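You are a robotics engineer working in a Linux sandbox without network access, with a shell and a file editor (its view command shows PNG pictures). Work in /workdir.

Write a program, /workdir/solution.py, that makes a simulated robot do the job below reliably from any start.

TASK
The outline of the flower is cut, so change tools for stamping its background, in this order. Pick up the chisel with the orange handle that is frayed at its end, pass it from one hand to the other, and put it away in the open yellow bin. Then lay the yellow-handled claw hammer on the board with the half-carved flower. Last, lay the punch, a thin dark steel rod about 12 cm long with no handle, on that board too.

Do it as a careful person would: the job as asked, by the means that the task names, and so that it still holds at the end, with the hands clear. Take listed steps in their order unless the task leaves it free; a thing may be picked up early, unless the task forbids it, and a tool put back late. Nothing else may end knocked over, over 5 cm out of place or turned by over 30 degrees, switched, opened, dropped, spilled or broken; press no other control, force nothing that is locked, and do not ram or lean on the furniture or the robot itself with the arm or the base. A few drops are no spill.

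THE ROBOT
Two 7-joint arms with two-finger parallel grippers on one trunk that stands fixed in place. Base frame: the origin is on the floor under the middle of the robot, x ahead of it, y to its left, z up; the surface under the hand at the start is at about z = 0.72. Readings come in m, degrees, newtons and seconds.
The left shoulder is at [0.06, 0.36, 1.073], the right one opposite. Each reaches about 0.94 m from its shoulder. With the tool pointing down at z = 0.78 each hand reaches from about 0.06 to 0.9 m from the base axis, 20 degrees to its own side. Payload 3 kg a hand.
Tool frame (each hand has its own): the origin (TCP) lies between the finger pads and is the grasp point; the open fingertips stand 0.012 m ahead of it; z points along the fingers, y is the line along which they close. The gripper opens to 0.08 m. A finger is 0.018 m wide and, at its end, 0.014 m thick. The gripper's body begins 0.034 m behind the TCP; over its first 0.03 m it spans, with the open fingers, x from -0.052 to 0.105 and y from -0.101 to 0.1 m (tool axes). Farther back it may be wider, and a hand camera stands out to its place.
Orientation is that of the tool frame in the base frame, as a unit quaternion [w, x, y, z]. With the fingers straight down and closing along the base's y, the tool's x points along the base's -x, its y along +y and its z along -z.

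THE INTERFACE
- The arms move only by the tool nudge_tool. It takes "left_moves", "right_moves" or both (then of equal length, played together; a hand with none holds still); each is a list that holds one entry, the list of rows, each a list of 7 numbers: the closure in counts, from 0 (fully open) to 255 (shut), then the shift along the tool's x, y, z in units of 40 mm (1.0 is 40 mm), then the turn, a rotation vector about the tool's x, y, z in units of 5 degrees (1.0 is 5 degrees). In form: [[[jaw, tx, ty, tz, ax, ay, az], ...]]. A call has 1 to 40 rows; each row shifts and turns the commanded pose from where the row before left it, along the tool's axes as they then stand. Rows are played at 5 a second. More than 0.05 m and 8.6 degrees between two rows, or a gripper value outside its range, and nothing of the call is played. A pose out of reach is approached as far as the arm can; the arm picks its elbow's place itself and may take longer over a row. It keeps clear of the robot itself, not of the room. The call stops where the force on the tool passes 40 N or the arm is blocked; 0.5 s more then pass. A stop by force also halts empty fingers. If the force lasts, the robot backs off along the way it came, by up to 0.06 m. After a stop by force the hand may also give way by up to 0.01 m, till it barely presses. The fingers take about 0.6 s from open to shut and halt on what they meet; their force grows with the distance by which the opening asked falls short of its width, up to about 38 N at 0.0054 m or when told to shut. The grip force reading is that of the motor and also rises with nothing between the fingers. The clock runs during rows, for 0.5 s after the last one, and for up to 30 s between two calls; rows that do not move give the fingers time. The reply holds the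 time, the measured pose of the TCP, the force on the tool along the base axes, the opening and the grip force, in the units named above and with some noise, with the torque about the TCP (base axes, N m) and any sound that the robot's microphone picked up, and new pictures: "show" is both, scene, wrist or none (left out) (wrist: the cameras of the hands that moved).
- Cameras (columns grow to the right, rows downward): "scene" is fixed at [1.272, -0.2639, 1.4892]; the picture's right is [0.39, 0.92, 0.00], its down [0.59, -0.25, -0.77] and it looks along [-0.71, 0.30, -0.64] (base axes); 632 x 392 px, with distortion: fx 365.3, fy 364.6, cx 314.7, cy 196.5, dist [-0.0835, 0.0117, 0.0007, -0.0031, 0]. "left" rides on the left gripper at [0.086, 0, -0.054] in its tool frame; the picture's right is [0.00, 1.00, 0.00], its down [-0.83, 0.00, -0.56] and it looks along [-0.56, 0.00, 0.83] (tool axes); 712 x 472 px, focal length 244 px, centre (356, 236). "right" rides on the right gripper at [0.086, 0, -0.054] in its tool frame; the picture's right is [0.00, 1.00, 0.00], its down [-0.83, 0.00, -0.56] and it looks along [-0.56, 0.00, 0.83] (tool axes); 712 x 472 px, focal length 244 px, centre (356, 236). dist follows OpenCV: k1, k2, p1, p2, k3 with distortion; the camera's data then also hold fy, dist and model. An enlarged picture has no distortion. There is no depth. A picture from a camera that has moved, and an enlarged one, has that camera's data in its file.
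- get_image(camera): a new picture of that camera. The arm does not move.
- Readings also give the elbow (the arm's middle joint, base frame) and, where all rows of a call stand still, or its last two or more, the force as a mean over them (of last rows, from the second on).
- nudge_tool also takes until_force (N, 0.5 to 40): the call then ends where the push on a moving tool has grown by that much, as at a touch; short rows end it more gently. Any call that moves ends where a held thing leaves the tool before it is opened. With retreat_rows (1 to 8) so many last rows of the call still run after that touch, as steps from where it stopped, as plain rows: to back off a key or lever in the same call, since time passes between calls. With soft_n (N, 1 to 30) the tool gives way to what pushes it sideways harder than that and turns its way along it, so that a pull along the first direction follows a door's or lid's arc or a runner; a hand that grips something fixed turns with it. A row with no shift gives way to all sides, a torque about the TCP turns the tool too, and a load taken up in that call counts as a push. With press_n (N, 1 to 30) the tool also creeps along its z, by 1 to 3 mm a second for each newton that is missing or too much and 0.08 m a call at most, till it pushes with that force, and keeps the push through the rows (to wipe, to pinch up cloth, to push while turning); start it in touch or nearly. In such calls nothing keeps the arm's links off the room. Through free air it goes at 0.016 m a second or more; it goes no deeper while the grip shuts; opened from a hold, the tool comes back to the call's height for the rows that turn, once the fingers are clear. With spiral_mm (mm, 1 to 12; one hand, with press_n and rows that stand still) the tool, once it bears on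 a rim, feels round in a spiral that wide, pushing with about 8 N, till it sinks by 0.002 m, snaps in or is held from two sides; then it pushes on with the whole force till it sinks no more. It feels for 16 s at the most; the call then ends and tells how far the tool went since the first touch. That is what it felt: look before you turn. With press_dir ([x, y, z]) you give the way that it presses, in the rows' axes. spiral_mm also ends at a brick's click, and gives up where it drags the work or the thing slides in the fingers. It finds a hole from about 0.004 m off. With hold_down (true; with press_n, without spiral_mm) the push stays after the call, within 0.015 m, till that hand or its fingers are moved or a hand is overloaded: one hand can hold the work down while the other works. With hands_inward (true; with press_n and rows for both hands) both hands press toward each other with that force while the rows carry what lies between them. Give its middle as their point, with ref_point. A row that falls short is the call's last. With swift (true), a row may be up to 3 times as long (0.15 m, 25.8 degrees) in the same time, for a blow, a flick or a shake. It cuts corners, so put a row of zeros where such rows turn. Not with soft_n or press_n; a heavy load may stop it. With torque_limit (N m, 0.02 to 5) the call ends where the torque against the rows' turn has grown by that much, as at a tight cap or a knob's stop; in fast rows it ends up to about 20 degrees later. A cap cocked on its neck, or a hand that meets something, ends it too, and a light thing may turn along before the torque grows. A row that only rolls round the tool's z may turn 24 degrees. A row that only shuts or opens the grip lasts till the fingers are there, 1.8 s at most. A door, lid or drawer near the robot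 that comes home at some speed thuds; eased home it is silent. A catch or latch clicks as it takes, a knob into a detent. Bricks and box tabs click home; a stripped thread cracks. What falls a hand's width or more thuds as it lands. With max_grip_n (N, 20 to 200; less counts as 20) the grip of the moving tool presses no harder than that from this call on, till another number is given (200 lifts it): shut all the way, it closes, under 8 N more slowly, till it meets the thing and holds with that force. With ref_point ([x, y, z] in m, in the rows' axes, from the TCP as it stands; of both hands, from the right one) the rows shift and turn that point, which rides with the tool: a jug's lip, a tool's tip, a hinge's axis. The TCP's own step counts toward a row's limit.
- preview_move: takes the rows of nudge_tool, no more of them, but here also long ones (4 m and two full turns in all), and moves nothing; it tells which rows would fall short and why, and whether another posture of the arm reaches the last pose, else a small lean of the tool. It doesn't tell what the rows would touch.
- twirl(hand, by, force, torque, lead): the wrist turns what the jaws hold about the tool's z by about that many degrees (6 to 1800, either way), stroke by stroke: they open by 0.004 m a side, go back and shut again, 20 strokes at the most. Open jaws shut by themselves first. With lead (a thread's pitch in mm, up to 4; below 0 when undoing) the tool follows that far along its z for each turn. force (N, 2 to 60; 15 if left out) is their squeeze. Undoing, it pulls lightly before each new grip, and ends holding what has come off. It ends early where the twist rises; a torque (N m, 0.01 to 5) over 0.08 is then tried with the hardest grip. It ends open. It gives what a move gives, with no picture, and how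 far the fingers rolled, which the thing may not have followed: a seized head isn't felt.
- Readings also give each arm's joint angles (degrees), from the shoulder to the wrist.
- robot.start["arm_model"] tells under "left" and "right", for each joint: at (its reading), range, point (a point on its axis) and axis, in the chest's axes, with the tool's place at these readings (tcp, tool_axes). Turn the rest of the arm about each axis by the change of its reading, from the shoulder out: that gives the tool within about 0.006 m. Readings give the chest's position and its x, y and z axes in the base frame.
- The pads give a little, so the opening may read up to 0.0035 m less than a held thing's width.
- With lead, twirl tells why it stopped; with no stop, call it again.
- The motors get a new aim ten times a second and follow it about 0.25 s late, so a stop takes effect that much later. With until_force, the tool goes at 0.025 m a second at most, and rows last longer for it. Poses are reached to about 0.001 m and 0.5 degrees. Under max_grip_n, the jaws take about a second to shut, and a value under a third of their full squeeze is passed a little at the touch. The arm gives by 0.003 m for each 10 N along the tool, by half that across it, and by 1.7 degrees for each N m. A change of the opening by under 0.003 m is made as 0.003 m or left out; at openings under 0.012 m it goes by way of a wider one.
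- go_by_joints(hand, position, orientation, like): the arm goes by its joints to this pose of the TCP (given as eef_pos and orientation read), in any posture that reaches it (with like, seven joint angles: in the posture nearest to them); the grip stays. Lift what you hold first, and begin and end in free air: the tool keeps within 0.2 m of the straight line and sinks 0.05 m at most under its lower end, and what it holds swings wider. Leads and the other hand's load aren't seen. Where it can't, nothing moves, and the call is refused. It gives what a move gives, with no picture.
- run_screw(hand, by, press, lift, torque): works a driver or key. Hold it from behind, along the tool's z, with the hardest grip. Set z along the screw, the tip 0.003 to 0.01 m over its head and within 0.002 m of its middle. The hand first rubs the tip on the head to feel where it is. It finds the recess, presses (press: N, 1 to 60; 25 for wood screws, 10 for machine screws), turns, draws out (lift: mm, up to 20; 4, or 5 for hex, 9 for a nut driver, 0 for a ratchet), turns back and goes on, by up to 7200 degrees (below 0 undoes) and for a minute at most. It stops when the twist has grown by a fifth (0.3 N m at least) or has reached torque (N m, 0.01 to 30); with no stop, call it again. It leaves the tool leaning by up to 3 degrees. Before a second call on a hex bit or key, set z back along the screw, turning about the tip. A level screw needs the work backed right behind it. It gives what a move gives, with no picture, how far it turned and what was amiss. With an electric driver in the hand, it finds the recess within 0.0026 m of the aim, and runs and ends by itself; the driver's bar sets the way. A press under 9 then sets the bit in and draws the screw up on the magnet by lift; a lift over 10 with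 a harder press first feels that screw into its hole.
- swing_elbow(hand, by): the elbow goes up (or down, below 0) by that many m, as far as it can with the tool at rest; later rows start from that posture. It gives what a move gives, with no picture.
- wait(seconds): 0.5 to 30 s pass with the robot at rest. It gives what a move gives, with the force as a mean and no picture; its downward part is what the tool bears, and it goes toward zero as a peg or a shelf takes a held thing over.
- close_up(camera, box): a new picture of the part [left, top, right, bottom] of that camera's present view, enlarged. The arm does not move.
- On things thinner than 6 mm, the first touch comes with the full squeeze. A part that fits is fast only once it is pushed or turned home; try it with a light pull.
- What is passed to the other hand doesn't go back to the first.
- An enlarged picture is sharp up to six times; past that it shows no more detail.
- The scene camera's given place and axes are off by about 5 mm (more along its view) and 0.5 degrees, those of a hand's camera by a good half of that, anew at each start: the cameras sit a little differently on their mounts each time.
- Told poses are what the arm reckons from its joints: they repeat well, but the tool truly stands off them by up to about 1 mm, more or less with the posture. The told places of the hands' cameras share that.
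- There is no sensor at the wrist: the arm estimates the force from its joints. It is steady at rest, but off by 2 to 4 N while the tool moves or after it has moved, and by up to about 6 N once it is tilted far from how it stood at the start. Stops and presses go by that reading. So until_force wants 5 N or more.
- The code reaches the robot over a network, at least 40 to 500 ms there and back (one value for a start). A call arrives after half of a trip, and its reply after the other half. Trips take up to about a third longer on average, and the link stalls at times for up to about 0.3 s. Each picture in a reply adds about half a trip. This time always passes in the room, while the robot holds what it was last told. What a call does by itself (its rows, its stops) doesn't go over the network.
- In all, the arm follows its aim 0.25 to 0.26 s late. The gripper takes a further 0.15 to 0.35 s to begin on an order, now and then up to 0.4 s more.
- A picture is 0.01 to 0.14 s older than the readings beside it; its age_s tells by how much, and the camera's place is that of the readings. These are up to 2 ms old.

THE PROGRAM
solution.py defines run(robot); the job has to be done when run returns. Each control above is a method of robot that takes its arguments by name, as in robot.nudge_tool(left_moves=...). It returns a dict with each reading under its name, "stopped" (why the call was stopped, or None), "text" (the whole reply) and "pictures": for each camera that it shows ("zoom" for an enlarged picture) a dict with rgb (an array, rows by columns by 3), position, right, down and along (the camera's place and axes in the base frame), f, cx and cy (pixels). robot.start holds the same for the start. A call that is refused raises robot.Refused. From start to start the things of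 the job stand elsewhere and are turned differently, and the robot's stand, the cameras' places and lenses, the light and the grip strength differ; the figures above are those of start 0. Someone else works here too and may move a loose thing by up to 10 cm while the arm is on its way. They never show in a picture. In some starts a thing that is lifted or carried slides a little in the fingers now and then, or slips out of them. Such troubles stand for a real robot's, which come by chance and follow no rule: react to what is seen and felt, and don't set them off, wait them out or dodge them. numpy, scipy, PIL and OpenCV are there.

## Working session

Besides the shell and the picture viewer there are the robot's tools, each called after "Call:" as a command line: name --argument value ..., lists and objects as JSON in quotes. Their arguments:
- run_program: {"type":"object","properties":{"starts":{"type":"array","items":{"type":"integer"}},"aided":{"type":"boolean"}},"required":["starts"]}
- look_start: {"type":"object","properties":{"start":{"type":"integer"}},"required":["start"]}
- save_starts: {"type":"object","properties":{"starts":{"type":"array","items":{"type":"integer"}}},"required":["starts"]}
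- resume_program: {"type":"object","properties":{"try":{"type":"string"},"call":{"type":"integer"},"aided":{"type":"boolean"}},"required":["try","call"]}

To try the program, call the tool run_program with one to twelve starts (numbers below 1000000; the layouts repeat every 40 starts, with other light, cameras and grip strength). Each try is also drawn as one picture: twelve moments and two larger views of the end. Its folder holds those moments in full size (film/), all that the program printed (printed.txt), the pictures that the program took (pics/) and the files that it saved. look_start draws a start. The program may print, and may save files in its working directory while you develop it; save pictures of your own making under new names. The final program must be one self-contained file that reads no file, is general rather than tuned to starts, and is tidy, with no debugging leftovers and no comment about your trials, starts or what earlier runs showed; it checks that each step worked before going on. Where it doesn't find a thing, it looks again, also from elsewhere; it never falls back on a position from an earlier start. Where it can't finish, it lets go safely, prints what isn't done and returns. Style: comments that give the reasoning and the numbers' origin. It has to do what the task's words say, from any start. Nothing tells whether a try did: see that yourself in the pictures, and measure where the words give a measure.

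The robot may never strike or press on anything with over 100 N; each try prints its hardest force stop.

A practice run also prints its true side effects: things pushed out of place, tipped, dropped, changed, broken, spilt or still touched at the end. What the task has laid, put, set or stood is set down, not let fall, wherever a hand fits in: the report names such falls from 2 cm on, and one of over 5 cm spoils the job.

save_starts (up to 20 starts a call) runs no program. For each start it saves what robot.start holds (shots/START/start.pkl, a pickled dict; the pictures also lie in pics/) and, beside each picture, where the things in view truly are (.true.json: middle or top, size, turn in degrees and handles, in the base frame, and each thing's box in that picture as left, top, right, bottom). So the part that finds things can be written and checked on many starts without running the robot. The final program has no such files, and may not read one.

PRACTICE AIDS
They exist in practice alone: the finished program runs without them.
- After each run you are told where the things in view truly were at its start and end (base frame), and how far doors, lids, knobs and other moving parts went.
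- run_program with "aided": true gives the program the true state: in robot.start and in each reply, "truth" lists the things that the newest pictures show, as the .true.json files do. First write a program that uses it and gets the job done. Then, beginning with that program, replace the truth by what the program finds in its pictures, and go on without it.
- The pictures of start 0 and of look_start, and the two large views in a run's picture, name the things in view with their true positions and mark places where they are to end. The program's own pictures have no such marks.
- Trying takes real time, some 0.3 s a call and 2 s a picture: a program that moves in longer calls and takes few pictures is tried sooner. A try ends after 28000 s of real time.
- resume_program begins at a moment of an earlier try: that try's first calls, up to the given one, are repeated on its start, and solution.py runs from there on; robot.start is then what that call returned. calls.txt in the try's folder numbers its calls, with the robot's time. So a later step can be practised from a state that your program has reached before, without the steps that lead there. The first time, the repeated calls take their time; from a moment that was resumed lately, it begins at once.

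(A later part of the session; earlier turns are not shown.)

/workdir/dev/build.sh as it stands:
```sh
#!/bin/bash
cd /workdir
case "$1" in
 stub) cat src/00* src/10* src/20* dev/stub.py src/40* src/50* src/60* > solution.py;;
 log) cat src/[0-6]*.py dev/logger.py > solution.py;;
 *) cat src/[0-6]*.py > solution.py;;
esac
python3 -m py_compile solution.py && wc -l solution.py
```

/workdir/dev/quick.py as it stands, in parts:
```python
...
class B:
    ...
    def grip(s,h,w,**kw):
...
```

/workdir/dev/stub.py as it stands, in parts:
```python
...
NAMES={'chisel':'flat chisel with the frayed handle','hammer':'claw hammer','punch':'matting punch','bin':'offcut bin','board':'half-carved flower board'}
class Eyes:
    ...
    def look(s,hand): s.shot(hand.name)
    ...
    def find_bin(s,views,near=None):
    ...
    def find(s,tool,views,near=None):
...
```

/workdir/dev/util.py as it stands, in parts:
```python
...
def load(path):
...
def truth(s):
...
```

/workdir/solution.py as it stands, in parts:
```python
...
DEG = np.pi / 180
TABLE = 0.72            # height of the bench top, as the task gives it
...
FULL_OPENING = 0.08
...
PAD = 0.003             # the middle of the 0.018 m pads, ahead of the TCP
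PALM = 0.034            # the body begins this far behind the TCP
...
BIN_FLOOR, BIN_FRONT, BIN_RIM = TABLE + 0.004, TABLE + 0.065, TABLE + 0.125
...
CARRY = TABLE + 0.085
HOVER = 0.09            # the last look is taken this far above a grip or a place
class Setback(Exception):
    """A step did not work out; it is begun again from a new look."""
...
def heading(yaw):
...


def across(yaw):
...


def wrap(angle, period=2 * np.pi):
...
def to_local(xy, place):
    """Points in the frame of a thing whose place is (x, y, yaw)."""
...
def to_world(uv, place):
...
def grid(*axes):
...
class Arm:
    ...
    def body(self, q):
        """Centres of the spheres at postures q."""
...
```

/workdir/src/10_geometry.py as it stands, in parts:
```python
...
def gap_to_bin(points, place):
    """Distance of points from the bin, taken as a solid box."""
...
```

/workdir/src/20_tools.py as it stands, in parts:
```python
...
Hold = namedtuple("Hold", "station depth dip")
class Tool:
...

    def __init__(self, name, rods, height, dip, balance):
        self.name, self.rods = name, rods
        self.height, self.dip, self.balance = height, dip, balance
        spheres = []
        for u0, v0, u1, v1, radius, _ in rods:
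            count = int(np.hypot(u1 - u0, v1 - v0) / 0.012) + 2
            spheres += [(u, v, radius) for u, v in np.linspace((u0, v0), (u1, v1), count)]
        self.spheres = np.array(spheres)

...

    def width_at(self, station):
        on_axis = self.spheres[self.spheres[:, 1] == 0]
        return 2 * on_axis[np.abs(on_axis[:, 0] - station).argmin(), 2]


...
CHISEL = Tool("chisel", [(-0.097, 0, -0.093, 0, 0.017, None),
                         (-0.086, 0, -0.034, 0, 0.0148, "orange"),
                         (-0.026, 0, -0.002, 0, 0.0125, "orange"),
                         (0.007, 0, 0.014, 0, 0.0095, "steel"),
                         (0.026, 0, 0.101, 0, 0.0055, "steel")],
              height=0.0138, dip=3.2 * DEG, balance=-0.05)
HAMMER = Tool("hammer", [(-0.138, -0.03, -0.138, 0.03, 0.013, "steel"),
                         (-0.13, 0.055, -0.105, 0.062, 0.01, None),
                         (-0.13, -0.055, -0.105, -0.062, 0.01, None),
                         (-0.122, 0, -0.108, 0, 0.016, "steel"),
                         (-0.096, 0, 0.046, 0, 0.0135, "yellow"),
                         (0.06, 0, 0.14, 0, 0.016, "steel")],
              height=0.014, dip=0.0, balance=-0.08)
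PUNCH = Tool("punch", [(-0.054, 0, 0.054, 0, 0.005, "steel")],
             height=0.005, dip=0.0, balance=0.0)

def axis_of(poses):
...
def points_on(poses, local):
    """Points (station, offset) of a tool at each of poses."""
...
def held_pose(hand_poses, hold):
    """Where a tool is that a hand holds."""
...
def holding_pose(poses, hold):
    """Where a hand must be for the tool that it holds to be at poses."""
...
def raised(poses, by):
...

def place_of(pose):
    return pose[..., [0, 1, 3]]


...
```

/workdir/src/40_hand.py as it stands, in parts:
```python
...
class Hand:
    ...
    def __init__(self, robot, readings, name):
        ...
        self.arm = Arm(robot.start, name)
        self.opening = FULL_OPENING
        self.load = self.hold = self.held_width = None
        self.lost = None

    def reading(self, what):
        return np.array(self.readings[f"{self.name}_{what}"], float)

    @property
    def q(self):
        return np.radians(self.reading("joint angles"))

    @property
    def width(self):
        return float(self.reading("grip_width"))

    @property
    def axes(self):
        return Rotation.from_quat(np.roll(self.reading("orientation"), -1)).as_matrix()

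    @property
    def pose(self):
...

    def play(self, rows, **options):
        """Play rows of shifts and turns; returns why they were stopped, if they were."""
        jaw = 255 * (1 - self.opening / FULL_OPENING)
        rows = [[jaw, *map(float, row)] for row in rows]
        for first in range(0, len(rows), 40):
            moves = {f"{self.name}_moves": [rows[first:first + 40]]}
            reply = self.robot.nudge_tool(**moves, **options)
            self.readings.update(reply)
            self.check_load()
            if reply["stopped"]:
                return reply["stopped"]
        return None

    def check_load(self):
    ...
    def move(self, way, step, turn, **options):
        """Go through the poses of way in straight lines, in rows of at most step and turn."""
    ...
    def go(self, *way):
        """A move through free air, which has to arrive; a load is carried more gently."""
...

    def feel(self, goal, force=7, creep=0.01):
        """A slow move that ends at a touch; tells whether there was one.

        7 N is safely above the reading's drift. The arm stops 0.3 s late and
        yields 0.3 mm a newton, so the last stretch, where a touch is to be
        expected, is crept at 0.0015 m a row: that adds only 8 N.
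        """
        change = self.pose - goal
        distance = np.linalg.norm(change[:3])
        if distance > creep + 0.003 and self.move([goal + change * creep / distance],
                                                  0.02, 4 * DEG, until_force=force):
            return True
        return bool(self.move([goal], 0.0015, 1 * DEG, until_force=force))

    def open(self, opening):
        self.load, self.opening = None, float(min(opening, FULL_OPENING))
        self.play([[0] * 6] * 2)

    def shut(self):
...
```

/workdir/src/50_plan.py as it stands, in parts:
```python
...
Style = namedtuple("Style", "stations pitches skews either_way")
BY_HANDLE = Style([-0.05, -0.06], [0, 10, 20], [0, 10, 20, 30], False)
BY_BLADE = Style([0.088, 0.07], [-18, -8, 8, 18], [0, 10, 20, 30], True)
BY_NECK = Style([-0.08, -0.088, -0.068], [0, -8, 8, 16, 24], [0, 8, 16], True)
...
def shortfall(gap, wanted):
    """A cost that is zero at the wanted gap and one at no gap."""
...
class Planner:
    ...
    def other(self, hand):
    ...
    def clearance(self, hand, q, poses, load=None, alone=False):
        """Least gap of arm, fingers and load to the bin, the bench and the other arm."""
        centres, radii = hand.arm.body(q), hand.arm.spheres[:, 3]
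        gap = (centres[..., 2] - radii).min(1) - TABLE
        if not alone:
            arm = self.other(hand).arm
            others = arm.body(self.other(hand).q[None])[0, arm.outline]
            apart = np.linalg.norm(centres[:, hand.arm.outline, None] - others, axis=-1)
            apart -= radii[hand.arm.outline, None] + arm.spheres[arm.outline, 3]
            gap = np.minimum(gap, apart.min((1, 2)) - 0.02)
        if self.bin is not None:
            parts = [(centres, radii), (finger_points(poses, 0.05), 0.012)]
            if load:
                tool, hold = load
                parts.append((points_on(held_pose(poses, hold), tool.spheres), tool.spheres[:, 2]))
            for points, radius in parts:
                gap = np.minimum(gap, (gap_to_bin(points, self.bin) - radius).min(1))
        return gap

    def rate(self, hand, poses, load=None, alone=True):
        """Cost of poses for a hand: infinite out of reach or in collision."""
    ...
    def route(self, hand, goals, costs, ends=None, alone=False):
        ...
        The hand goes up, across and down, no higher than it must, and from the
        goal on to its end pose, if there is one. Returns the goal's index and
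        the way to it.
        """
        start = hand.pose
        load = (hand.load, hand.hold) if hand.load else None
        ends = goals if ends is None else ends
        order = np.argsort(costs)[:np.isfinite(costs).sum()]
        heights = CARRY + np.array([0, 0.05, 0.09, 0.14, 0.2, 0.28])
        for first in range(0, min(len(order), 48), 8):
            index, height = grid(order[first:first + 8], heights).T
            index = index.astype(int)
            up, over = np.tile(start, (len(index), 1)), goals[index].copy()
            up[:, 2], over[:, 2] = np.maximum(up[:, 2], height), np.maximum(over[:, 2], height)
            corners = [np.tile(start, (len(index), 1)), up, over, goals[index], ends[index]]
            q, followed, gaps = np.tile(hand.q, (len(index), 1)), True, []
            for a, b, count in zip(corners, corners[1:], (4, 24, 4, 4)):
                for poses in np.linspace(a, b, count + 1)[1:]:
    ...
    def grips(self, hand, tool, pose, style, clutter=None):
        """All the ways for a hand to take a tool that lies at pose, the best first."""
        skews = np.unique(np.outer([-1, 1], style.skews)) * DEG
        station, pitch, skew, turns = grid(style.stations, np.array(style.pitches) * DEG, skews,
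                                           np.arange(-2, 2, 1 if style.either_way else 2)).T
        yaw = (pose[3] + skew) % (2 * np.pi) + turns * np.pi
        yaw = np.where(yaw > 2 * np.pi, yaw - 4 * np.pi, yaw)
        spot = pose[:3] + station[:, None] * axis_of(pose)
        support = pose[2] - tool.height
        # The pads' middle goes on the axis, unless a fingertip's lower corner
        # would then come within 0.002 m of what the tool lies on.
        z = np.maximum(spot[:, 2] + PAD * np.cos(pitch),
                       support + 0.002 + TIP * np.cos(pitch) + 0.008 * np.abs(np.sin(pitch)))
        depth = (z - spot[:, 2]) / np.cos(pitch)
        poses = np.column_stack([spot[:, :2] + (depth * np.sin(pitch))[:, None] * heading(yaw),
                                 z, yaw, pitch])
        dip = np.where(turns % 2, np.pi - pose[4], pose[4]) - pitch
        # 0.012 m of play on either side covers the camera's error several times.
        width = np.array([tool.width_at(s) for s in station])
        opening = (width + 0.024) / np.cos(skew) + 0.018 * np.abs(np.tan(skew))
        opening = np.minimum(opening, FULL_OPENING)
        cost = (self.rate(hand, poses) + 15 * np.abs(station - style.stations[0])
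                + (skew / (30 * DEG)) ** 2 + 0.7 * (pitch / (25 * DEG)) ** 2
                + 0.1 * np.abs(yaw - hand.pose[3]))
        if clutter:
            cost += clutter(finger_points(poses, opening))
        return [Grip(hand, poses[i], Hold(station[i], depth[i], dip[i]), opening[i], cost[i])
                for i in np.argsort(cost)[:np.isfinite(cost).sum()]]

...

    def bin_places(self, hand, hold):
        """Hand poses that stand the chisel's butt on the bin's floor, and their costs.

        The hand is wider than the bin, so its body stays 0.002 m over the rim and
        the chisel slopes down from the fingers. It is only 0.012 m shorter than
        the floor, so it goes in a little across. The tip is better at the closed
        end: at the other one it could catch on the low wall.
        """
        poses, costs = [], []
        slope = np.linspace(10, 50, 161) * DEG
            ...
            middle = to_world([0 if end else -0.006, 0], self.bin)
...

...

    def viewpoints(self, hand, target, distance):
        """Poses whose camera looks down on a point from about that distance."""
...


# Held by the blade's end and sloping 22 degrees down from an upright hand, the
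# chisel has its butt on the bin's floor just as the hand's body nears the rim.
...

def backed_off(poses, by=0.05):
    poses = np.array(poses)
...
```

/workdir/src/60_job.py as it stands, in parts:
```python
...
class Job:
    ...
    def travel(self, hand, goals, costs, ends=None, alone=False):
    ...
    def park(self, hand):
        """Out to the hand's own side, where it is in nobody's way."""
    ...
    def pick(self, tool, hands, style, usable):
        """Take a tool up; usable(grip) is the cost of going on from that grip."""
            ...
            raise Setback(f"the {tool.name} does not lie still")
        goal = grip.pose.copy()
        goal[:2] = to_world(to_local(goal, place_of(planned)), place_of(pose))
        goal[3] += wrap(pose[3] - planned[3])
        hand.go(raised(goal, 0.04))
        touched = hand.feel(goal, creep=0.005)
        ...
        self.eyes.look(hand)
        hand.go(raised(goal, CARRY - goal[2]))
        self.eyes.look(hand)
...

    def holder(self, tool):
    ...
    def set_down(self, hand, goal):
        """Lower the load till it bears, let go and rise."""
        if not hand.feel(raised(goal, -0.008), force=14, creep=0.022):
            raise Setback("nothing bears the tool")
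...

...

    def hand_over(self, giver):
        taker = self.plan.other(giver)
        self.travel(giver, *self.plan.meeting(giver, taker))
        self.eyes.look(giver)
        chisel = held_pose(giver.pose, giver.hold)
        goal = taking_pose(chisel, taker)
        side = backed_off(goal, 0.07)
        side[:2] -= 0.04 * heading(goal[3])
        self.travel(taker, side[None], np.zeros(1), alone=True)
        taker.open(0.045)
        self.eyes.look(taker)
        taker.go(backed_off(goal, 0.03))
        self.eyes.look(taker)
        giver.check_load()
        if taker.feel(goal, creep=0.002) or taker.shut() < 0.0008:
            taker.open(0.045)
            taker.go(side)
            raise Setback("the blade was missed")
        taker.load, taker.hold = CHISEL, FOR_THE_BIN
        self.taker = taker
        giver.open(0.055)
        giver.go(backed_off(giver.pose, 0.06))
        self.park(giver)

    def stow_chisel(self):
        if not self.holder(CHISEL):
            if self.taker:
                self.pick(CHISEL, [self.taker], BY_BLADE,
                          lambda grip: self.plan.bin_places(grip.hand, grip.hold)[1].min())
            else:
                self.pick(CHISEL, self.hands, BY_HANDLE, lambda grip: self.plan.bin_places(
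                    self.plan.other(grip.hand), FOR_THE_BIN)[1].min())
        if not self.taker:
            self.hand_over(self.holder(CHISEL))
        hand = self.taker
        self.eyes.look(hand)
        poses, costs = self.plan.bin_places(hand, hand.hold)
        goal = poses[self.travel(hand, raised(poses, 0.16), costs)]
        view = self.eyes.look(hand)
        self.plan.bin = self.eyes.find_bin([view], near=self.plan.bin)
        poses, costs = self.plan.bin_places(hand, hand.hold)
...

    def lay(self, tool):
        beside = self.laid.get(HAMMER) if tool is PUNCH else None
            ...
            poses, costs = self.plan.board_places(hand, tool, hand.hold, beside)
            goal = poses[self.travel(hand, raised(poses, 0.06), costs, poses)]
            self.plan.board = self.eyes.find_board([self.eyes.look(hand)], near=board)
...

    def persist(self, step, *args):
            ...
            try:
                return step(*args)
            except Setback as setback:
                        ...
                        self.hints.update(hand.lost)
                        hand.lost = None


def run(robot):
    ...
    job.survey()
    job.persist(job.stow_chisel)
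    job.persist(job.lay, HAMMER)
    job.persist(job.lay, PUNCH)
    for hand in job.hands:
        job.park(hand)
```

```bash
cd /workdir && python3 - <<'EOF'
p='src/40_hand.py'; s=open(p).read()
a=s.index('    def feel('); b=s.index('    def open(')
s=s[:a]+'''    def feel(self, *way, force=7, creep=0.0):
        """A slow move that ends at a touch; tells whether there was one.

        7 N is safely above the reading's drift. The arm stops 0.3 s late and
        yields 0.3 mm a newton, so a last stretch on which a hard touch is to be
        expected is crept at 0.0015 m a row: that adds only 8 N.
        """
        *way, goal = way
        back = [self.pose, *way][-1] - goal
        way.append(goal + back * min(1, creep / np.linalg.norm(back[:3])))
        return bool(self.move(way, 0.02, 4 * DEG, until_force=force)
                    or creep and self.move([goal], 0.0015, 1 * DEG, until_force=force))

'''+s[b:]
open(p,'w').write(s)

p='src/20_tools.py'; s=open(p).read()
s=s.replace('''    def __init__(self, name, rods, height, dip, balance):
        self.name, self.rods = name, rods
        self.height, self.dip, self.balance = height, dip, balance''','''    def __init__(self, name, rods, height, dip, heavy_end):
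        self.name, self.rods = name, rods
        self.height, self.dip, self.heavy_end = height, dip, heavy_end''')
s=s.replace("balance=-0.05","heavy_end=-0.1055").replace("balance=-0.08","heavy_end=-0.1535").replace("balance=0.0","heavy_end=0.0")
s=s.replace('''    def width_at(''','''    def hang(self, hold):
        """How far under the TCP it ends if it swings round in the fingers."""
        return hold.depth + abs(hold.station - self.heavy_end)

    def width_at(''')
s=s.replace('''def place_of(pose):''','''def at_height(poses, z):
    poses = np.array(poses)
    poses[..., 2] = z
    return poses


def moved_along(poses, old, new):
    """Poses that keep their relation to a thing whose place changes from old to new."""
    poses = np.array(poses)
    poses[..., :2] = to_world(to_local(poses, old), new)
    poses[..., 3] += wrap(new[2] - old[2])
    return poses


def about_same(old, new):
    """Whether two places differ by no more than two looks at one thing may."""
    return np.linalg.norm(new[:2] - old[:2]) < 0.01 and abs(wrap(new[2] - old[2])) < 6 * DEG


def place_of(pose):''')
open(p,'w').write(s)

p='src/50_plan.py'; s=open(p).read()
s=s.replace("BY_HANDLE = Style([-0.05, -0.06], [0, 10, 20], [0, 10, 20, 30], False)","BY_HANDLE = Style([-0.04, -0.05], [15, 25, 5], [0, 10, 20, 30], False)")
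s=s.replace("BY_BLADE = Style([0.088, 0.07], [-18, -8, 8, 18], [0, 10, 20, 30], True)","BY_BLADE = Style([0.078], [15, 25, 5], [0, 10, 20, 30], False)")
s=s.replace("0.7 * (pitch / (25 * DEG)) ** 2","0.7 * (pitch / (25 * DEG) - style.pitches[0] / 25) ** 2")
s=s.replace('''                parts.append((points_on(held_pose(poses, hold), tool.spheres), tool.spheres[:, 2]))
''','''                parts.append((points_on(held_pose(poses, hold), tool.spheres), tool.spheres[:, 2]))
                swung = np.linspace(0, tool.hang(hold) - 0.015, 6)[:, None] * [0, 0, -1]
                parts.append((poses[:, None, :3] + swung, 0.015))
''')
s=s.replace('''        heights = CARRY + np.array([0, 0.05, 0.09, 0.14, 0.2, 0.28])
''','''        heights = hand.carry_height + np.array([0, 0.05, 0.1, 0.15, 0.2, 0.28])
''')
a=s.index('    def bin_places'); b=s.index('    def viewpoints')
s=s[:a]+'''    def bin_ways(self, hand, hold):
        """Ways that lay the chisel into the bin, each from over its rim, and their costs.

        The hand is wider than the bin, so at the end its body stays 0.002 m over
        the rim and the chisel slopes down to its butt on the floor. It is only
        0.012 m shorter than the floor, so it lies a little across. The tip is
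        better at the closed end: at the other one it could catch on the low wall.
        """
        ways, costs = [], []
        slopes = np.linspace(10, 50, 161) * DEG
        for askew, end in grid(np.array([-21, -16, -10, 10, 16, 21]) * DEG, [0, np.pi]):
            yaw = self.bin[2] + end + askew
            butt = to_world([0 if end else -0.006, 0], self.bin) - 0.09 * heading(yaw)
            lasts = holding_pose(on_its_butt(butt, yaw, slopes),
                                 hold._replace(dip=max(hold.dip, -22 * DEG)))
            palm = lasts[:, 2] + PALM * np.cos(lasts[:, 4]) - 0.018 * np.abs(np.sin(lasts[:, 4]))
            way = [lasts[np.argmax(palm > BIN_RIM + 0.002)]]
            if hold.dip == HANGING.dip:
                # Upright, it would jam. The hand leans it to 50 degrees with the butt
                # just off the floor; from there on the floor turns it in the fingers.
                leaning = on_its_butt(butt + 0.025 * heading(yaw), yaw,
                                      np.array([90, 80, 70, 60, 50]) * DEG)
                way[:0] = raised(holding_pose(leaning, hold), 0.004)
            way = np.array([at_height(way[0], BIN_RIM + CHISEL.hang(hold) + 0.025), *way])
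            for winding in (0, 2 * np.pi):
                way[:, 3] = yaw % (2 * np.pi) - winding
                ways.append(way.copy())
                costs.append(1.0 * (not end) + abs(abs(askew) - 16 * DEG) / (10 * DEG))
        ways = np.array(ways)
        # Rated from a little higher, since the fingers do belong into the bin.
        rates = self.rate(hand, raised(ways, 0.06).reshape(-1, 5)).reshape(len(ways), -1)
        return ways, costs + rates.max(1)

    def meeting(self, giver, taker):
        """Poses of the giving hand that offer the chisel upright, and their costs."""
        side = taker.arm.side
        chisel = grid([0.5, 0.56, 0.62, 0.68], side * np.array([-0.24, -0.16, -0.08, 0, 0.08]),
                      [0.92, 0.95], side * np.array([60, 90, 120]) * DEG, [HANGING.dip])
        giving, taking = holding_pose(chisel, giver.hold), taking_poses(chisel)
        taking = self.rate(taker, raised(taking, 0.06).reshape(-1, 5)).reshape(len(chisel), -1)
        cost = (self.rate(giver, giving) + taking.min(1) + 5 * chisel[:, 2]
                + 2 * np.linalg.norm(giving[:, :2] - giver.pose[:2], axis=1)
                + 0.5 * np.abs(giving[:, 3] - giver.pose[3]))
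        return giving, cost

'''+s[b:]
a=s.index('# Held by the blade'); b=s.index('def backed_off')
s=s[:a]+'''# The chisel is passed and carried hanging from the end of its blade. That way
# it cannot swing round, and its tip stays 0.01 m short of the hand's body.
HANGING = Hold(station=0.078, depth=PAD, dip=-90 * DEG)


def on_its_butt(xy, yaw, slopes):
    """Poses of the chisel with its butt, 0.035 m across, on the bin's floor at xy."""
    z = BIN_FLOOR + 0.0155 * np.cos(slopes) + 0.0085 * np.sin(slopes)
    poses = np.column_stack(np.broadcast_arrays(*xy, z, yaw, -slopes))
    poses[:, :3] += 0.097 * axis_of(poses)
    return poses


def taking_poses(chisel):
    """Poses that take the blade from above, closing across the giver's fingers.

    Only in that direction can the chisel have turned in them, so that is where
    the taker needs its whole opening.
    """
    poses = np.repeat(chisel[..., None, :], 4, -2)
    poses[..., :3] += HANGING.station * axis_of(poses) + [0, 0, HANGING.depth]
    poses[..., 3] = poses[..., 3] % np.pi + np.array([-1.5, -0.5, 0.5, 1.5]) * np.pi
    poses[..., 4] = 0
    return poses


'''+s[b:]
open(p,'w').write(s)

p='src/40_hand.py'; s=open(p).read()
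s=s.replace('''    def play(self''','''    @property
    def carry_height(self):
        """High enough to pass over the hammer even with a load that has swung round."""
        return max(CARRY, TABLE + 0.04 + self.load.hang(self.hold)) if self.load else CARRY

    def play(self''')
open(p,'w').write(s)

p='src/60_job.py'; s=open(p).read()
a=s.index('    def hand_over'); b=s.index('    def lay(')
s=s[:a]+'''    def hand_over(self, giver):
        taker = self.plan.other(giver)
        for _ in range(3):
            self.travel(giver, *self.plan.meeting(giver, taker))
            goals = taking_poses(held_pose(giver.pose, giver.hold))
            above = raised(goals, 0.06)
            taker.open(FULL_OPENING)
            goal = goals[self.travel(taker, above, self.plan.rate(taker, above), goals)]
            giver.check_load()
            giver.hold = self.eyes.find_hold(giver, [self.eyes.look(hand) for hand in self.hands])
            chisel = held_pose(giver.pose, giver.hold)
            if abs(chisel[4] - HANGING.dip) < 10 * DEG:
                goal[:3] = taking_poses(chisel)[0, :3]
                if not taker.feel(goal) and taker.shut() > 0.0008:
                    self.eyes.look(taker)
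                    print('took', taker.width)
                    break
                taker.open(FULL_OPENING)
            taker.go(raised(goal, 0.1))
            self.park(taker)
        else:
            self.put_back(giver)
            raise Setback("the blade was missed")
        taker.load, taker.hold, self.taker = CHISEL, HANGING, taker
        giver.open(0.06)
        giver.go(backed_off(giver.pose, 0.06))
        taker.check_load()

    def put_back(self, hand):
        poses = self.taken_from[None]
        self.travel(hand, raised(poses, HOVER), np.zeros(1), poses)
        self.set_down(hand, self.taken_from)

    def put_in_bin(self, hand):
        for _ in range(4):
            planned = self.plan.bin
            ways, costs = self.plan.bin_ways(hand, hand.hold)
            index = self.travel(hand, ways[:, 0], costs)
            self.plan.bin = self.eyes.find_bin([self.eyes.look(hand)], near=planned)
            if about_same(planned, self.plan.bin):
                break
        else:
            raise Setback("the bin does not stand still")
        way = moved_along(ways[index], planned, self.plan.bin)
        hand.go(way[0])
        if len(way) > 2:
            # The height at which the butt meets the floor tells how far the blade has slid.
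            touched = hand.feel(raised(way[1], -0.02), creep=0.035)
            slid = hand.pose[2] - way[1, 2] + 0.004
            print('slid', touched, slid, hand.width)
            if not touched or slid > 0.03:
                hand.go(way[0])
                raise Setback("the chisel did not find the bin's floor")
            hand.hold = hand.hold._replace(station=hand.hold.station + slid)
            way = self.plan.bin_ways(hand, hand.hold)[0][index]
            self.eyes.look(hand)
            print('lean', hand.feel(*way[1:-1], force=14), hand.reading('force'))
            self.eyes.look(hand)
        if hand.feel(way[-1], force=12, creep=0.006) and hand.pose[2] > way[-1, 2] + 0.004:
            hand.go(at_height(hand.pose, way[0, 2]))
            raise Setback("the chisel met something on its way into the bin")
        self.eyes.look(hand)
        print('release', np.round(hand.pose, 3), hand.reading('force'), hand.width, self.eyes.T[NAMES['chisel']]['centre'])
        hand.open(hand.width + 0.02)
        hand.go(raised(hand.pose, 0.1))

    def stow_chisel(self):
        if not self.holder(CHISEL):
            if self.taker:
                self.pick(CHISEL, [self.taker], BY_BLADE,
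                          lambda grip: self.plan.bin_ways(grip.hand, grip.hold)[1].min())
            else:
                self.pick(CHISEL, self.hands, BY_HANDLE, lambda grip: self.plan.bin_ways(
                    self.plan.other(grip.hand), HANGING)[1].min())
        if not self.taker:
            self.hand_over(self.holder(CHISEL))
        hand = self.taker
        self.put_in_bin(hand)
        view = self.view(hand, self.plan.bin[:2], 0.33)
        self.eyes.find(CHISEL, [view])

'''+s[b:]
s=s.replace('''        goal = grip.pose.copy()
        goal[:2] = to_world(to_local(goal, place_of(planned)), place_of(pose))
        goal[3] += wrap(pose[3] - planned[3])
''','''        goal = self.taken_from = moved_along(grip.pose, place_of(planned), place_of(pose))
''')
s=s.replace("hand.go(raised(goal, CARRY - goal[2]))","hand.go(at_height(goal, hand.carry_height))")
s=s.replace("if not hand.feel(raised(goal, -0.008), force=14, creep=0.022):","if not hand.feel(raised(goal, -0.014), force=12 if hand.load is HAMMER else 8, creep=0.028):")
s=s.replace("self.travel(hand, raised(poses, 0.06), costs, poses)","self.travel(hand, at_height(poses, hand.carry_height + 0.01), costs, poses)")
s=s.replace('''                        hand.lost = None
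''','''                        hand.lost = None
        raise SystemExit
''')
open(p,'w').write(s)
p='dev/stub.py'; s=open(p).read()
s+='''    def find_hold(s,hand,views): return hand.hold
'''
open(p,'w').write(s)
EOF
sed -i 's/raise SystemExit/return False/; s/                return step(\*args)/                return step(*args) or True/' src/60_job.py
python3 - <<'EOF'
p='/workdir/src/60_job.py'; s=open(p).read()
a=s.index("    job.persist(job.stow_chisel)"); b=s.index("    for hand in job.hands:\n        job.park")
s=s[:a]+"    job.persist(job.stow_chisel) and job.persist(job.lay, HAMMER) and job.persist(job.lay, PUNCH)\n"+s[b:]
open(p,'w').write(s)
EOF
dev/build.sh stub
cat > tmp/t1.py <<'EOF'
import sys,pickle,numpy as np
sys.path[:0]=['/workdir','/workdir/dev']
from solution import *
from util import truth
class R: pass
for s in range(40):
    r=R(); r.start=pickle.load(open(f'/workdir/shots/{s}/start.pkl','rb')); j=Job(r); T=truth(s)
    j.plan.bin=np.array([*T['bin']['centre'][:2],(T['bin']['yaw']-90)*DEG])
    ways,c=j.plan.bin_ways(j.left,HANGING); i=c.argmin()
    pose=np.array([*T['chisel']['centre'],T['chisel']['yaw']*DEG,CHISEL.dip])
    g=j.plan.grips(j.right,CHISEL,pose,BY_HANDLE)[0]; j.right.hold=g.hold
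    gv,mc=j.plan.meeting(j.right,j.left); k=mc.argmin()
    w2,c2=j.plan.bin_ways(j.left,Hold(0.078,0.007,-12*DEG))
    print(s,np.round(j.plan.bin,2),np.isfinite(c).sum(),round(c[i],1),i//2%2,np.round(ways[i,-1],3),'|',np.isfinite(c2).sum(),'|',np.round(g.pose[3:]/DEG),round(g.cost,1),np.round(gv[k],2),round(mc[k]-4.6,1))
EOF
python3 tmp/t1.py
```

```text
1013 solution.py
0 [0.51 0.32 0.  ] 7 1.7 1 [ 0.444  0.295  0.814 -2.775 -0.022] | 12 | [100.  15.] 0.2 [ 0.5  -0.24  0.88  1.05 -1.36] 0.8
1 [ 0.52  0.2  -1.85] 10 1.2 1 [ 0.559  0.262  0.814  1.012 -0.022] | 10 | [100.  15.] 0.2 [ 0.5  -0.24  0.88  1.05 -1.36] 0.6
2 [ 0.46  0.27 -2.98] 8 1.2 1 [ 0.533  0.258  0.814 -0.122 -0.022] | 12 | [101.  15.] 0.2 [ 0.5  -0.24  0.88  1.05 -1.36] 0.8
3 [ 0.52  0.24 -2.16] 12 1.2 1 [ 0.57   0.28   0.814  0.698 -0.022] | 12 | [101.  15.] 0.2 [ 0.5  -0.24  0.88  1.05 -1.36] 0.8
4 [ 0.42  0.27 -0.17] 6 2.2 0 [ 0.477  0.239  0.814 -0.454 -0.022] | 12 | [100.  15.] 0.2 [ 0.5  -0.24  0.88  1.05 -1.36] 0.7
5 [ 0.46  0.22 -1.94] 11 1.2 1 [ 0.502  0.273  0.814  0.925 -0.022] | 10 | [100.  15.] 0.2 [ 0.5  -0.24  0.88  1.05 -1.36] 0.7
6 [0.58 0.33 0.  ] 8 1.2 1 [ 0.513  0.31   0.814 -2.862 -0.022] | 12 | [101.  15.] 0.2 [ 0.5  -0.24  0.88  1.05 -1.36] 0.8
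7 [ 0.57  0.23 -3.  ] 12 1.2 1 [ 0.637  0.218  0.814 -0.14  -0.022] | 12 | [100.  15.] 0.2 [ 0.5  -0.24  0.88  1.05 -1.36] 0.6
8 [ 0.57  0.15 -0.82] 7 1.8 1 [ 0.511  0.185  0.814 -3.595 -0.022] | 9 | [101.  15.] 0.2 [ 0.5  -0.24  0.88  1.05 -1.36] 0.7
9 [ 0.57  0.27 -4.15] 6 1.2 1 [ 0.593  0.2    0.814 -1.292 -0.022] | 6 | [101.  15.] 0.2 [ 0.5  -0.24  0.88  1.05 -1.36] 0.7
10 [ 0.58  0.27 -3.51] 9 1.2 1 [ 0.636  0.225  0.814 -0.646 -0.022] | 10 | [100.  15.] 0.2 [ 0.5  -0.24  0.88  1.05 -1.36] 0.6
11 [ 0.53  0.24 -0.02] 12 1.2 1 [ 0.461  0.224  0.814 -2.88  -0.022] | 12 | [100.  15.] 0.2 [ 0.5  -0.24  0.88  1.05 -1.36] 0.7
12 [0.61 0.27 0.14] 12 1.2 1 [ 0.543  0.281  0.814 -3.281 -0.022] | 12 | [100.  15.] 0.2 [ 0.5  -0.24  0.88  1.05 -1.36] 0.6
13 [ 0.65  0.27 -3.14] 11 1.2 1 [ 0.717  0.248  0.814 -0.279 -0.022] | 12 | [100.  15.] 0.2 [ 0.5  -0.24  0.88  1.05 -1.36] 0.7
14 [ 0.48  0.2  -4.36] 6 1.2 1 [ 0.48   0.131  0.814 -1.501 -0.022] | 6 | [100.  15.] 0.2 [ 0.5  -0.24  0.88  1.05 -1.36] 0.7
15 [0.5  0.31 0.3 ] 9 1.2 1 [ 0.443  0.271  0.814 -2.566 -0.022] | 12 | [100.  15.] 0.2 [ 0.5  -0.24  0.88  1.05 -1.36] 0.7
16 [ 0.39  0.36 -1.55] 8 1.8 1 [ 0.409  0.423  0.814  1.309 -0.022] | 10 | [101.  15.] 0.2 [ 0.68 -0.08  0.88  1.57 -1.36] 0.9
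17 [ 0.57  0.31 -3.42] 9 1.2 1 [ 0.633  0.269  0.814 -0.559 -0.022] | 10 | [100.  15.] 0.2 [ 0.5  -0.24  0.88  1.05 -1.36] 0.8
18 [ 0.52  0.24 -1.08] 6 2.2 0 [ 0.531  0.178  0.814 -1.361 -0.022] | 6 | [100.  15.] 0.2 [ 0.5  -0.24  0.88  1.05 -1.36] 0.8
19 [ 0.51  0.23 -2.67] 12 1.2 1 [ 0.576  0.241  0.814  0.192 -0.022] | 12 | [101.  15.] 0.2 [ 0.5  -0.24  0.88  1.05 -1.36] 0.7
20 [ 0.48  0.31 -3.14] 6 1.2 1 [ 0.551  0.293  0.814 -0.279 -0.022] | 12 | [101.  15.] 0.2 [ 0.5  -0.24  0.88  1.05 -1.36] 0.9
21 [0.59 0.18 1.34] 10 1.2 1 [ 0.559  0.12   0.814 -2.077 -0.022] | 10 | [100.  15.] 0.2 [ 0.5  -0.24  0.88  1.05 -1.36] 0.6
22 [0.37 0.17 1.1 ] 10 1.2 1 [ 0.36   0.097  0.814 -1.763 -0.022] | 9 | [101.  15.] 0.2 [ 0.5  -0.24  0.88  1.05 -1.36] 0.6
23 [ 0.55  0.28 -3.04] 12 1.2 1 [ 0.624  0.273  0.814 -0.175 -0.022] | 12 | [100.  15.] 0.2 [ 0.5  -0.24  0.88  1.05 -1.36] 0.7
24 [ 0.56  0.32 -3.28] 8 1.2 1 [ 0.63   0.287  0.814 -0.419 -0.022] | 12 | [100.  15.] 0.2 [ 0.62 -0.16  0.88  1.57 -1.36] 0.8
25 [ 0.48  0.32 -2.74] 9 1.2 1 [ 0.548  0.327  0.814  0.122 -0.022] | 12 | [100.  15.] 0.2 [ 0.5  -0.24  0.88  1.05 -1.36] 0.7
26 [ 0.48  0.18 -4.21] 6 1.2 1 [ 0.497  0.108  0.814 -1.344 -0.022] | 8 | [101.  15.] 0.2 [ 0.5  -0.24  0.88  1.05 -1.36] 0.6
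27 [ 0.66  0.24 -3.26] 6 1.2 1 [ 0.727  0.254  0.814  0.157 -0.022] | 12 | [100.  15.] 0.2 [ 0.5  -0.24  0.88  1.05 -1.36] 0.6
28 [0.57 0.25 1.5 ] 10 1.2 1 [ 0.548  0.187  0.814 -1.92  -0.022] | 9 | [100.  15.] 0.2 [ 0.5  -0.24  0.88  1.05 -1.36] 0.6
29 [ 0.39  0.22 -1.59] 9 1.6 1 [ 0.415  0.288  0.814  1.274 -0.022] | 9 | [100.  15.] 0.2 [ 0.5  -0.24  0.88  1.05 -1.36] 0.6
30 [ 0.39  0.22 -2.95] 7 1.2 1 [ 0.463  0.213  0.814 -0.087 -0.022] | 12 | [100.  15.] 0.2 [ 0.5  -0.24  0.88  1.05 -1.36] 0.7
31 [ 0.57  0.27 -0.05] 10 1.2 1 [ 0.5    0.253  0.814 -2.915 -0.022] | 12 | [100.  15.] 0.2 [ 0.5  -0.24  0.88  1.05 -1.36] 0.6
32 [ 0.52  0.24 -0.84] 7 1.8 1 [ 0.454  0.272  0.814 -3.613 -0.022] | 9 | [101.  15.] 0.2 [ 0.5  -0.24  0.88  1.05 -1.36] 0.7
33 [0.49 0.34 0.14] 7 1.9 1 [ 0.427  0.306  0.814 -2.635 -0.022] | 12 | [100.  15.] 0.2 [ 0.5  -0.24  0.88  1.05 -1.36] 0.7
34 [ 0.56  0.3  -3.25] 9 1.2 1 [ 0.625  0.274  0.814 -0.384 -0.022] | 12 | [101.  15.] 0.2 [ 0.5  -0.24  0.88  1.05 -1.36] 0.7
35 [ 0.52  0.32 -0.09] 6 2.2 0 [ 0.577  0.295  0.814 -0.367 -0.022] | 12 | [100.  15.] 0.2 [ 0.5  -0.24  0.88  1.05 -1.36] 0.8
36 [0.63 0.27 0.17] 12 1.2 1 [ 0.56   0.273  0.814 -3.246 -0.022] | 12 | [101.  15.] 0.2 [ 0.5  -0.24  0.88  1.05 -1.36] 0.8
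37 [ 0.51  0.25 -1.34] 9 1.2 1 [ 0.516  0.323  0.814  1.518 -0.022] | 8 | [100.  15.] 0.2 [ 0.5  -0.24  0.88  1.05 -1.36] 0.7
38 [ 0.61  0.26 -3.04] 12 1.2 1 [ 0.681  0.246  0.814 -0.175 -0.022] | 12 | [101.  15.] 0.2 [ 0.5  -0.24  0.88  1.05 -1.36] 0.8
39 [0.53 0.24 1.54] 9 1.2 1 [ 0.511  0.176  0.814 -1.885 -0.022] | 9 | [100.  15.] 0.2 [ 0.5  -0.24  0.88  1.05 -1.36] 0.7
```

```bash
cd /workdir && python3 - <<'EOF'
p='src/50_plan.py'; s=open(p).read()
s=s.replace('''                + 2 * np.linalg.norm(giving[:, :2] - giver.pose[:2], axis=1)
''','''                + 2 * np.linalg.norm(giving[:, :2] - giver.pose[:2], axis=1)
                + 4 * shortfall(gap_to_bin(at_height(giving[:, :3], TABLE), self.bin), 0.3)
                + 2 * np.linalg.norm(giving[:, :2] - self.bin[:2], axis=1)
''')
s=s.replace("grid([0.5, 0.56, 0.62, 0.68], side * np.array([-0.24, -0.16, -0.08, 0, 0.08]),","grid([0.54, 0.6, 0.66], side * np.array([-0.24, -0.18, -0.12, -0.06, 0]),")
open(p,'w').write(s)
EOF
dev/build.sh stub
```

```text
1015 solution.py
```

Call:
run_program --starts '[3,10,12,0]' --aided true

```text
start 3: the program ran to its end; ended at 219 s after 112 calls; force stops 0; side effects: none; picture: runs/015_start3/film.png
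truly, at the start (base frame, m): flat chisel with the frayed handle middle [0.728, -0.325, 0.734], turned 101.0 degrees; offcut bin middle [0.516, 0.235, 0.783], turned -34.0 degrees; claw hammer middle [0.847, 0.041, 0.734], turned 102.0 degrees; half-carved flower board middle [0.543, -0.134, 0.729], turned 91.0 degrees; matting punch middle [0.866, 0.311, 0.725], turned 29.0 degrees; wood chip middle [0.57, 0.395, 0.721], turned -161.0 degrees; folded sanding pad middle [0.738, -0.219, 0.724]; pink table cover middle [0.642, -0.225, 0.699], its own corners [[1.018, -0.503, 0.595], [1.018, 0.17, 0.72], [0.397, 0.158, 0.595], [0.363, -0.537, 0.561]], 76% lying open; wood chip middle [0.46, 0.405, 0.721], turned -105.0 degrees
truly, at the end (base frame, m): flat chisel with the frayed handle middle [0.51, 0.253, 0.736], turned 35.0 degrees; offcut bin middle [0.516, 0.235, 0.783], turned -34.0 degrees; claw hammer middle [0.549, -0.134, 0.752], turned 1.0 degrees; half-carved flower board middle [0.544, -0.134, 0.729], turned 91.0 degrees; matting punch middle [0.48, -0.165, 0.743], turned 91.0 degrees; practice blank middle [0.495, 0.6, 0.729], turned 92.0 degrees; pencil middle [0.605, 0.51, 0.724], turned 93.0 degrees; wood chip middle [0.645, 0.64, 0.721], turned 95.0 degrees
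truly, parts that move: left bench drawer slides from 0 (shut) to 300 (open) mm: 0 at the start, 0 to 0 on the way, 0 at the end; right bench drawer slides from 0 (shut) to 300 (open) mm: 0 at the start, 0 to 0 on the way, 0 at the end
chisel right [ 0.74 -0.36  0.74  1.76  0.26] -0.04 1.4
   inhand right chisel off [ 0.0004 -0.0009  0.0002] tilt 14 exp 3 w 0.029 t 20.6
again: the chisel slipped out of the right hand 22.5
   MOVED flat chisel with the frayed handle [0.729, -0.325, 0.734] 101.0 -> [0.716, -0.329, 0.734] 100.0 49
chisel right [ 0.72 -0.37  0.74  1.75  0.26] -0.04 1.2
   inhand right chisel off [ 0.0006  0.0003 -0.001 ] tilt 49 exp 4 w 0.029 t 39.6
took 0.011
   inhand left chisel off [-0.0001  0.0004  0.0004] tilt 90 exp 90 w 0.0109 t 74.0
slid True 0.00030000000000018553 0.0034
   inhand left chisel off [-0.0008 -0.0001 -0.0005] tilt 91 exp 90 w 0.0034 t 85.4
lean False [-1.8  1.3 -0.2]
   inhand left chisel off [ 0.0712 -0.0008 -0.0459] tilt 91 exp 89 w 0.003 t 98.6
release [ 0.57   0.281  0.814  0.702 -0.023] [0.8 1.9 1. ] 0.003 [0.517, 0.235, 0.777]
   MOVED flat chisel with the frayed handle [0.517, 0.235, 0.777] 41.0 -> [0.51, 0.253, 0.736] 35.0 174
hammer left [ 0.77  0.02  0.74  0.21 -0.14] -0.08 0.6
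   inhand left hammer off [0.0004 0.0054 0.0001] tilt 1 exp 0 w 0.0277 t 123.3
   inhand left hammer off [ 0.0175  0.0055 -0.054 ] tilt 50 exp 0 w 0.0278 t 130.8
set down 0.0029291957937752633 [-0.5  3.1  2.2] [-0.13  0.38 -0.07]
   inhand left hammer off [0.0001 0.0052 0.0035] tilt 1 exp 0 w 0.0278 t 138.7
margin 0.01750091382906168
punch left [ 0.86  0.31  0.74 -2.64  0.17] 0.0 0.7
again: the fingers missed the punch 169.6
   MOVED matting punch [0.866, 0.311, 0.725] 29.0 -> [0.801, 0.32, 0.725] 29.0 0
punch left [ 0.8   0.32  0.73 -2.64  0.  ] 0.0 0.4
   inhand left punch off [-0.0006 -0.0006 -0.0002] tilt 0 exp 0 w 0.0098 t 192.1
set down -0.00029999999999996696 [-1.1  1.3  1.5] [-0.18 -0.03  0.2 ]
margin 0.022968570605591477

start 10: the program ran to its end; ended at 194 s after 88 calls; force stops 0; side effects: none; picture: runs/015_start10/film.png
truly, at the start (base frame, m): flat chisel with the frayed handle middle [0.777, -0.325, 0.734], turned 100.0 degrees; offcut bin middle [0.58, 0.268, 0.783], turned -111.0 degrees; claw hammer middle [0.897, 0.041, 0.734], turned 102.0 degrees; half-carved flower board middle [0.582, -0.207, 0.729], turned 105.0 degrees; matting punch middle [0.943, 0.267, 0.725], turned 149.0 degrees; pink table cover middle [0.691, -0.225, 0.699], its own corners [[1.068, -0.503, 0.595], [1.068, 0.17, 0.72], [0.447, 0.158, 0.595], [0.414, -0.537, 0.561]], 76% lying open; wood chip middle [0.62, 0.395, 0.721], turned -161.0 degrees
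truly, at the end (base frame, m): offcut bin middle [0.58, 0.268, 0.783], turned -111.0 degrees; claw hammer middle [0.582, -0.223, 0.752], turned -165.0 degrees; half-carved flower board middle [0.582, -0.207, 0.729], turned 105.0 degrees; matting punch middle [0.496, -0.133, 0.743], turned -75.0 degrees; practice blank middle [0.545, 0.6, 0.729], turned 92.0 degrees
chisel right [ 0.78 -0.36  0.74  1.75  0.26] -0.04 1.4
   inhand right chisel off [0.     0.0006 0.0002] tilt 9 exp 3 w 0.0289 t 21.9
took 0.0046
   inhand left chisel off [-0.002  -0.      0.0013] tilt 91 exp 90 w 0.0034 t 54.1
slid True 0.0019000000000001203 0.0034
   inhand left chisel off [-0.0022 -0.     -0.0005] tilt 91 exp 90 w 0.0034 t 66.2
lean False [-2.3  0.  -2.2]
   inhand left chisel off [ 0.0702 -0.001  -0.0466] tilt 91 exp 89 w 0.0032 t 80.0
release [ 0.638  0.225  0.813 -0.649 -0.016] [ 0.4 -0.6  2.1] 0.0032 [0.582, 0.266, 0.776]
   MOVED flat chisel with the frayed handle [0.582, 0.266, 0.776] -36.0 -> [0.588, 0.261, 0.737] -36.0 90
hammer right [0.81 0.02 0.74 3.35 0.42] -0.088 1.4
   inhand right hammer off [ 0.     -0.0044  0.    ] tilt 1 exp 0 w 0.0278 t 114.7
   inhand right hammer off [-0.0032 -0.0051 -0.0666] tilt 52 exp 0 w 0.0277 t 128.5
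set down 0.0029593636270722756 [ 0.1 -0.7 -3.3] [-0.18  0.12  0.2 ]
   inhand right hammer off [-0.002  -0.0057  0.0027] tilt 1 exp 0 w 0.0277 t 136.1
margin 0.019358895278359697
punch left [ 0.9   0.29  0.74 -3.42  0.35] 0.042 3.5
   inhand left punch off [ 0.0027 -0.0022  0.0001] tilt 0 exp 0 w 0.0074 t 161.0
   inhand left punch off [-0.0046 -0.0009  0.0116] tilt 21 exp 0 w 0.0072 t 163.2
   inhand left punch off [-0.0065 -0.      0.0138] tilt 26 exp 0 w 0.0072 t 174.2
set down -0.0012124725960361848 [ 0.3 -1.1  0.8] [ 0.11  0.11 -0.03]
   inhand left punch off [ 0.003   0.0006 -0.0003] tilt 0 exp 0 w 0.007 t 181.7
margin 0.022582988276726643

start 12: the program ran to its end; ended at 154 s after 85 calls; force stops 0; side effects: none; picture: runs/015_start12/film.png
truly, at the start (base frame, m): flat chisel with the frayed handle middle [0.677, -0.325, 0.734], turned 100.0 degrees; offcut bin middle [0.613, 0.271, 0.783], turned 98.0 degrees; claw hammer middle [0.797, 0.041, 0.734], turned 102.0 degrees; half-carved flower board middle [0.472, -0.227, 0.729], turned -91.0 degrees; matting punch middle [0.835, 0.302, 0.725], turned -45.0 degrees; folded sanding pad middle [0.688, -0.219, 0.724]; pink table cover middle [0.592, -0.225, 0.699], its own corners [[0.968, -0.503, 0.595], [0.968, 0.17, 0.72], [0.348, 0.158, 0.595], [0.312, -0.531, 0.56]], 76% lying open; wood chip middle [0.52, 0.395, 0.721], turned -161.0 degrees; gouge middle [0.746, 0.403, 0.732], turned -179.0 degrees
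truly, at the end (base frame, m): flat chisel with the frayed handle middle [0.603, 0.26, 0.736], turned 167.0 degrees; offcut bin middle [0.612, 0.272, 0.783], turned 97.0 degrees; claw hammer middle [0.468, -0.227, 0.752], turned 180.0 degrees; half-carved flower board middle [0.473, -0.228, 0.729], turned -91.0 degrees; matting punch middle [0.407, -0.225, 0.744], turned -90.0 degrees; practice blank middle [0.445, 0.6, 0.729], turned 92.0 degrees; pencil middle [0.555, 0.51, 0.724], turned 93.0 degrees; wood chip middle [0.595, 0.64, 0.721], turned 95.0 degrees; wooden mallet middle [0.75, 0.705, 0.75], turned -178.0 degrees
chisel right [ 0.68 -0.36  0.74  1.75  0.26] -0.04 1.4
   inhand right chisel off [-0.0002 -0.     -0.0001] tilt 8 exp 3 w 0.029 t 17.8
took 0.0045
   inhand left chisel off [-0.0019 -0.0014  0.001 ] tilt 91 exp 90 w 0.0032 t 44.2
slid True 0.0012000000000000864 0.0032
   inhand left chisel off [-0.0022 -0.0009 -0.0005] tilt 91 exp 90 w 0.0032 t 55.0
lean False [ 0.2  0.2 -2.4]
   inhand left chisel off [ 0.0687 -0.0023 -0.0456] tilt 91 exp 89 w 0.0032 t 67.1
release [ 0.541  0.281  0.814 -3.282 -0.018] [1.1 0.8 1.1] 0.0032 [0.609, 0.274, 0.776]
   MOVED flat chisel with the frayed handle [0.609, 0.274, 0.776] 173.0 -> [0.604, 0.259, 0.736] 167.0 169
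hammer left [ 0.72  0.02  0.74 -2.93  0.  ] -0.08 0.5
   inhand left hammer off [-0.     -0.0062  0.0003] tilt 1 exp 0 w 0.0278 t 88.1
   inhand left hammer off [-0.0073 -0.0061 -0.0296] tilt 26 exp 0 w 0.028 t 89.9
set down 0.0016000000000000458 [-0.1  1.1 -2. ] [-0.01  0.15 -0.05]
   inhand left hammer off [ 0.0001 -0.0047  0.0022] tilt 1 exp 0 w 0.0278 t 101.9
margin 0.01850076152421807
punch left [ 0.86  0.27  0.74 -0.79 -0.17] 0.042 1.4
   inhand left punch off [-0.0003 -0.0002 -0.0002] tilt 0 exp 0 w 0.0085 t 127.8
set down -0.001406878457481997 [ 0.2  0.3 -1.5] [0.05 0.05 0.03]
   inhand left punch off [-0.0002  0.0008 -0.0045] tilt 5 exp 0 w 0.0085 t 144.3
margin 0.0205151126479094

start 0: the program ran to its end; ended at 156 s after 85 calls; force stops 0; side effects: none; picture: runs/015_start0/film.png
truly, at the start (base frame, m): flat chisel with the frayed handle middle [0.676, -0.275, 0.734], turned 100.0 degrees; offcut bin middle [0.51, 0.32, 0.783], turned 90.0 degrees; claw hammer middle [0.797, 0.091, 0.734], turned 102.0 degrees; half-carved flower board middle [0.449, -0.184, 0.729], turned -88.0 degrees; matting punch middle [0.84, 0.27, 0.725], turned 54.0 degrees; folded sanding pad middle [0.688, -0.169, 0.724]; pink table cover middle [0.591, -0.175, 0.699], its own corners [[0.968, -0.453, 0.595], [0.968, 0.22, 0.72], [0.347, 0.208, 0.595], [0.311, -0.483, 0.56]], 76% lying open; gouge middle [0.746, 0.453, 0.732], turned -179.0 degrees; wood chip middle [0.52, 0.445, 0.721], turned -161.0 degrees; wrapped sweet middle [0.721, 0.002, 0.726], turned 140.0 degrees
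truly, at the end (base frame, m): flat chisel with the frayed handle middle [0.507, 0.306, 0.736], turned -163.0 degrees; offcut bin middle [0.51, 0.32, 0.783], turned 90.0 degrees; claw hammer middle [0.444, -0.185, 0.752], turned -178.0 degrees; half-carved flower board middle [0.449, -0.184, 0.729], turned -88.0 degrees; matting punch middle [0.513, -0.152, 0.743], turned 92.0 degrees; pencil middle [0.555, 0.56, 0.724], turned 93.0 degrees; practice blank middle [0.445, 0.65, 0.729], turned 92.0 degrees; gouge middle [0.746, 0.453, 0.732], turned -179.0 degrees
truly, parts that move: right bench drawer slides from 0 (shut) to 300 (open) mm: 0 at the start, 0 to 0 on the way, 0 at the end
chisel right [ 0.68 -0.31  0.74  1.75  0.26] -0.04 1.9
   inhand right chisel off [ 0.0003 -0.0003 -0.0002] tilt 8 exp 3 w 0.0288 t 19.3
took 0.0044
   inhand left chisel off [ 0.0013 -0.0009 -0.0001] tilt 91 exp 90 w 0.0033 t 46.2
slid True 1.0755285551056204e-16 0.0033
   inhand left chisel off [ 0.0011 -0.0006 -0.0005] tilt 91 exp 90 w 0.0033 t 57.4
lean False [ 1.4 -0.8 -0.9]
   inhand left chisel off [ 0.0707 -0.0015 -0.0461] tilt 90 exp 89 w 0.0031 t 69.9
release [ 0.444  0.294  0.814 -2.775 -0.016] [ 0.  -1.2  2.2] 0.0031 [0.509, 0.321, 0.778]
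   MOVED flat chisel with the frayed handle [0.509, 0.321, 0.778] -158.0 -> [0.508, 0.305, 0.736] -163.0 156
hammer left [ 0.72  0.07  0.74 -2.93  0.  ] -0.08 0.5
   inhand left hammer off [-0.0007 -0.006   0.    ] tilt 0 exp 0 w 0.0275 t 92.6
set down 0.00039999999999995595 [ 0.6  0.2 -4.7] [-0.18  0.15  0.15]
margin 0.01846814636820194
punch left [ 0.84  0.27  0.73 -2.2   0.  ] 0.0 0.5
   inhand left punch off [-0.0004 -0.0005 -0.0004] tilt 0 exp 0 w 0.0097 t 132.8
set down -0.00039999999999995595 [-0.3  0.5  0.4] [0.06 0.09 0.18]
margin 0.021422203176297786
```

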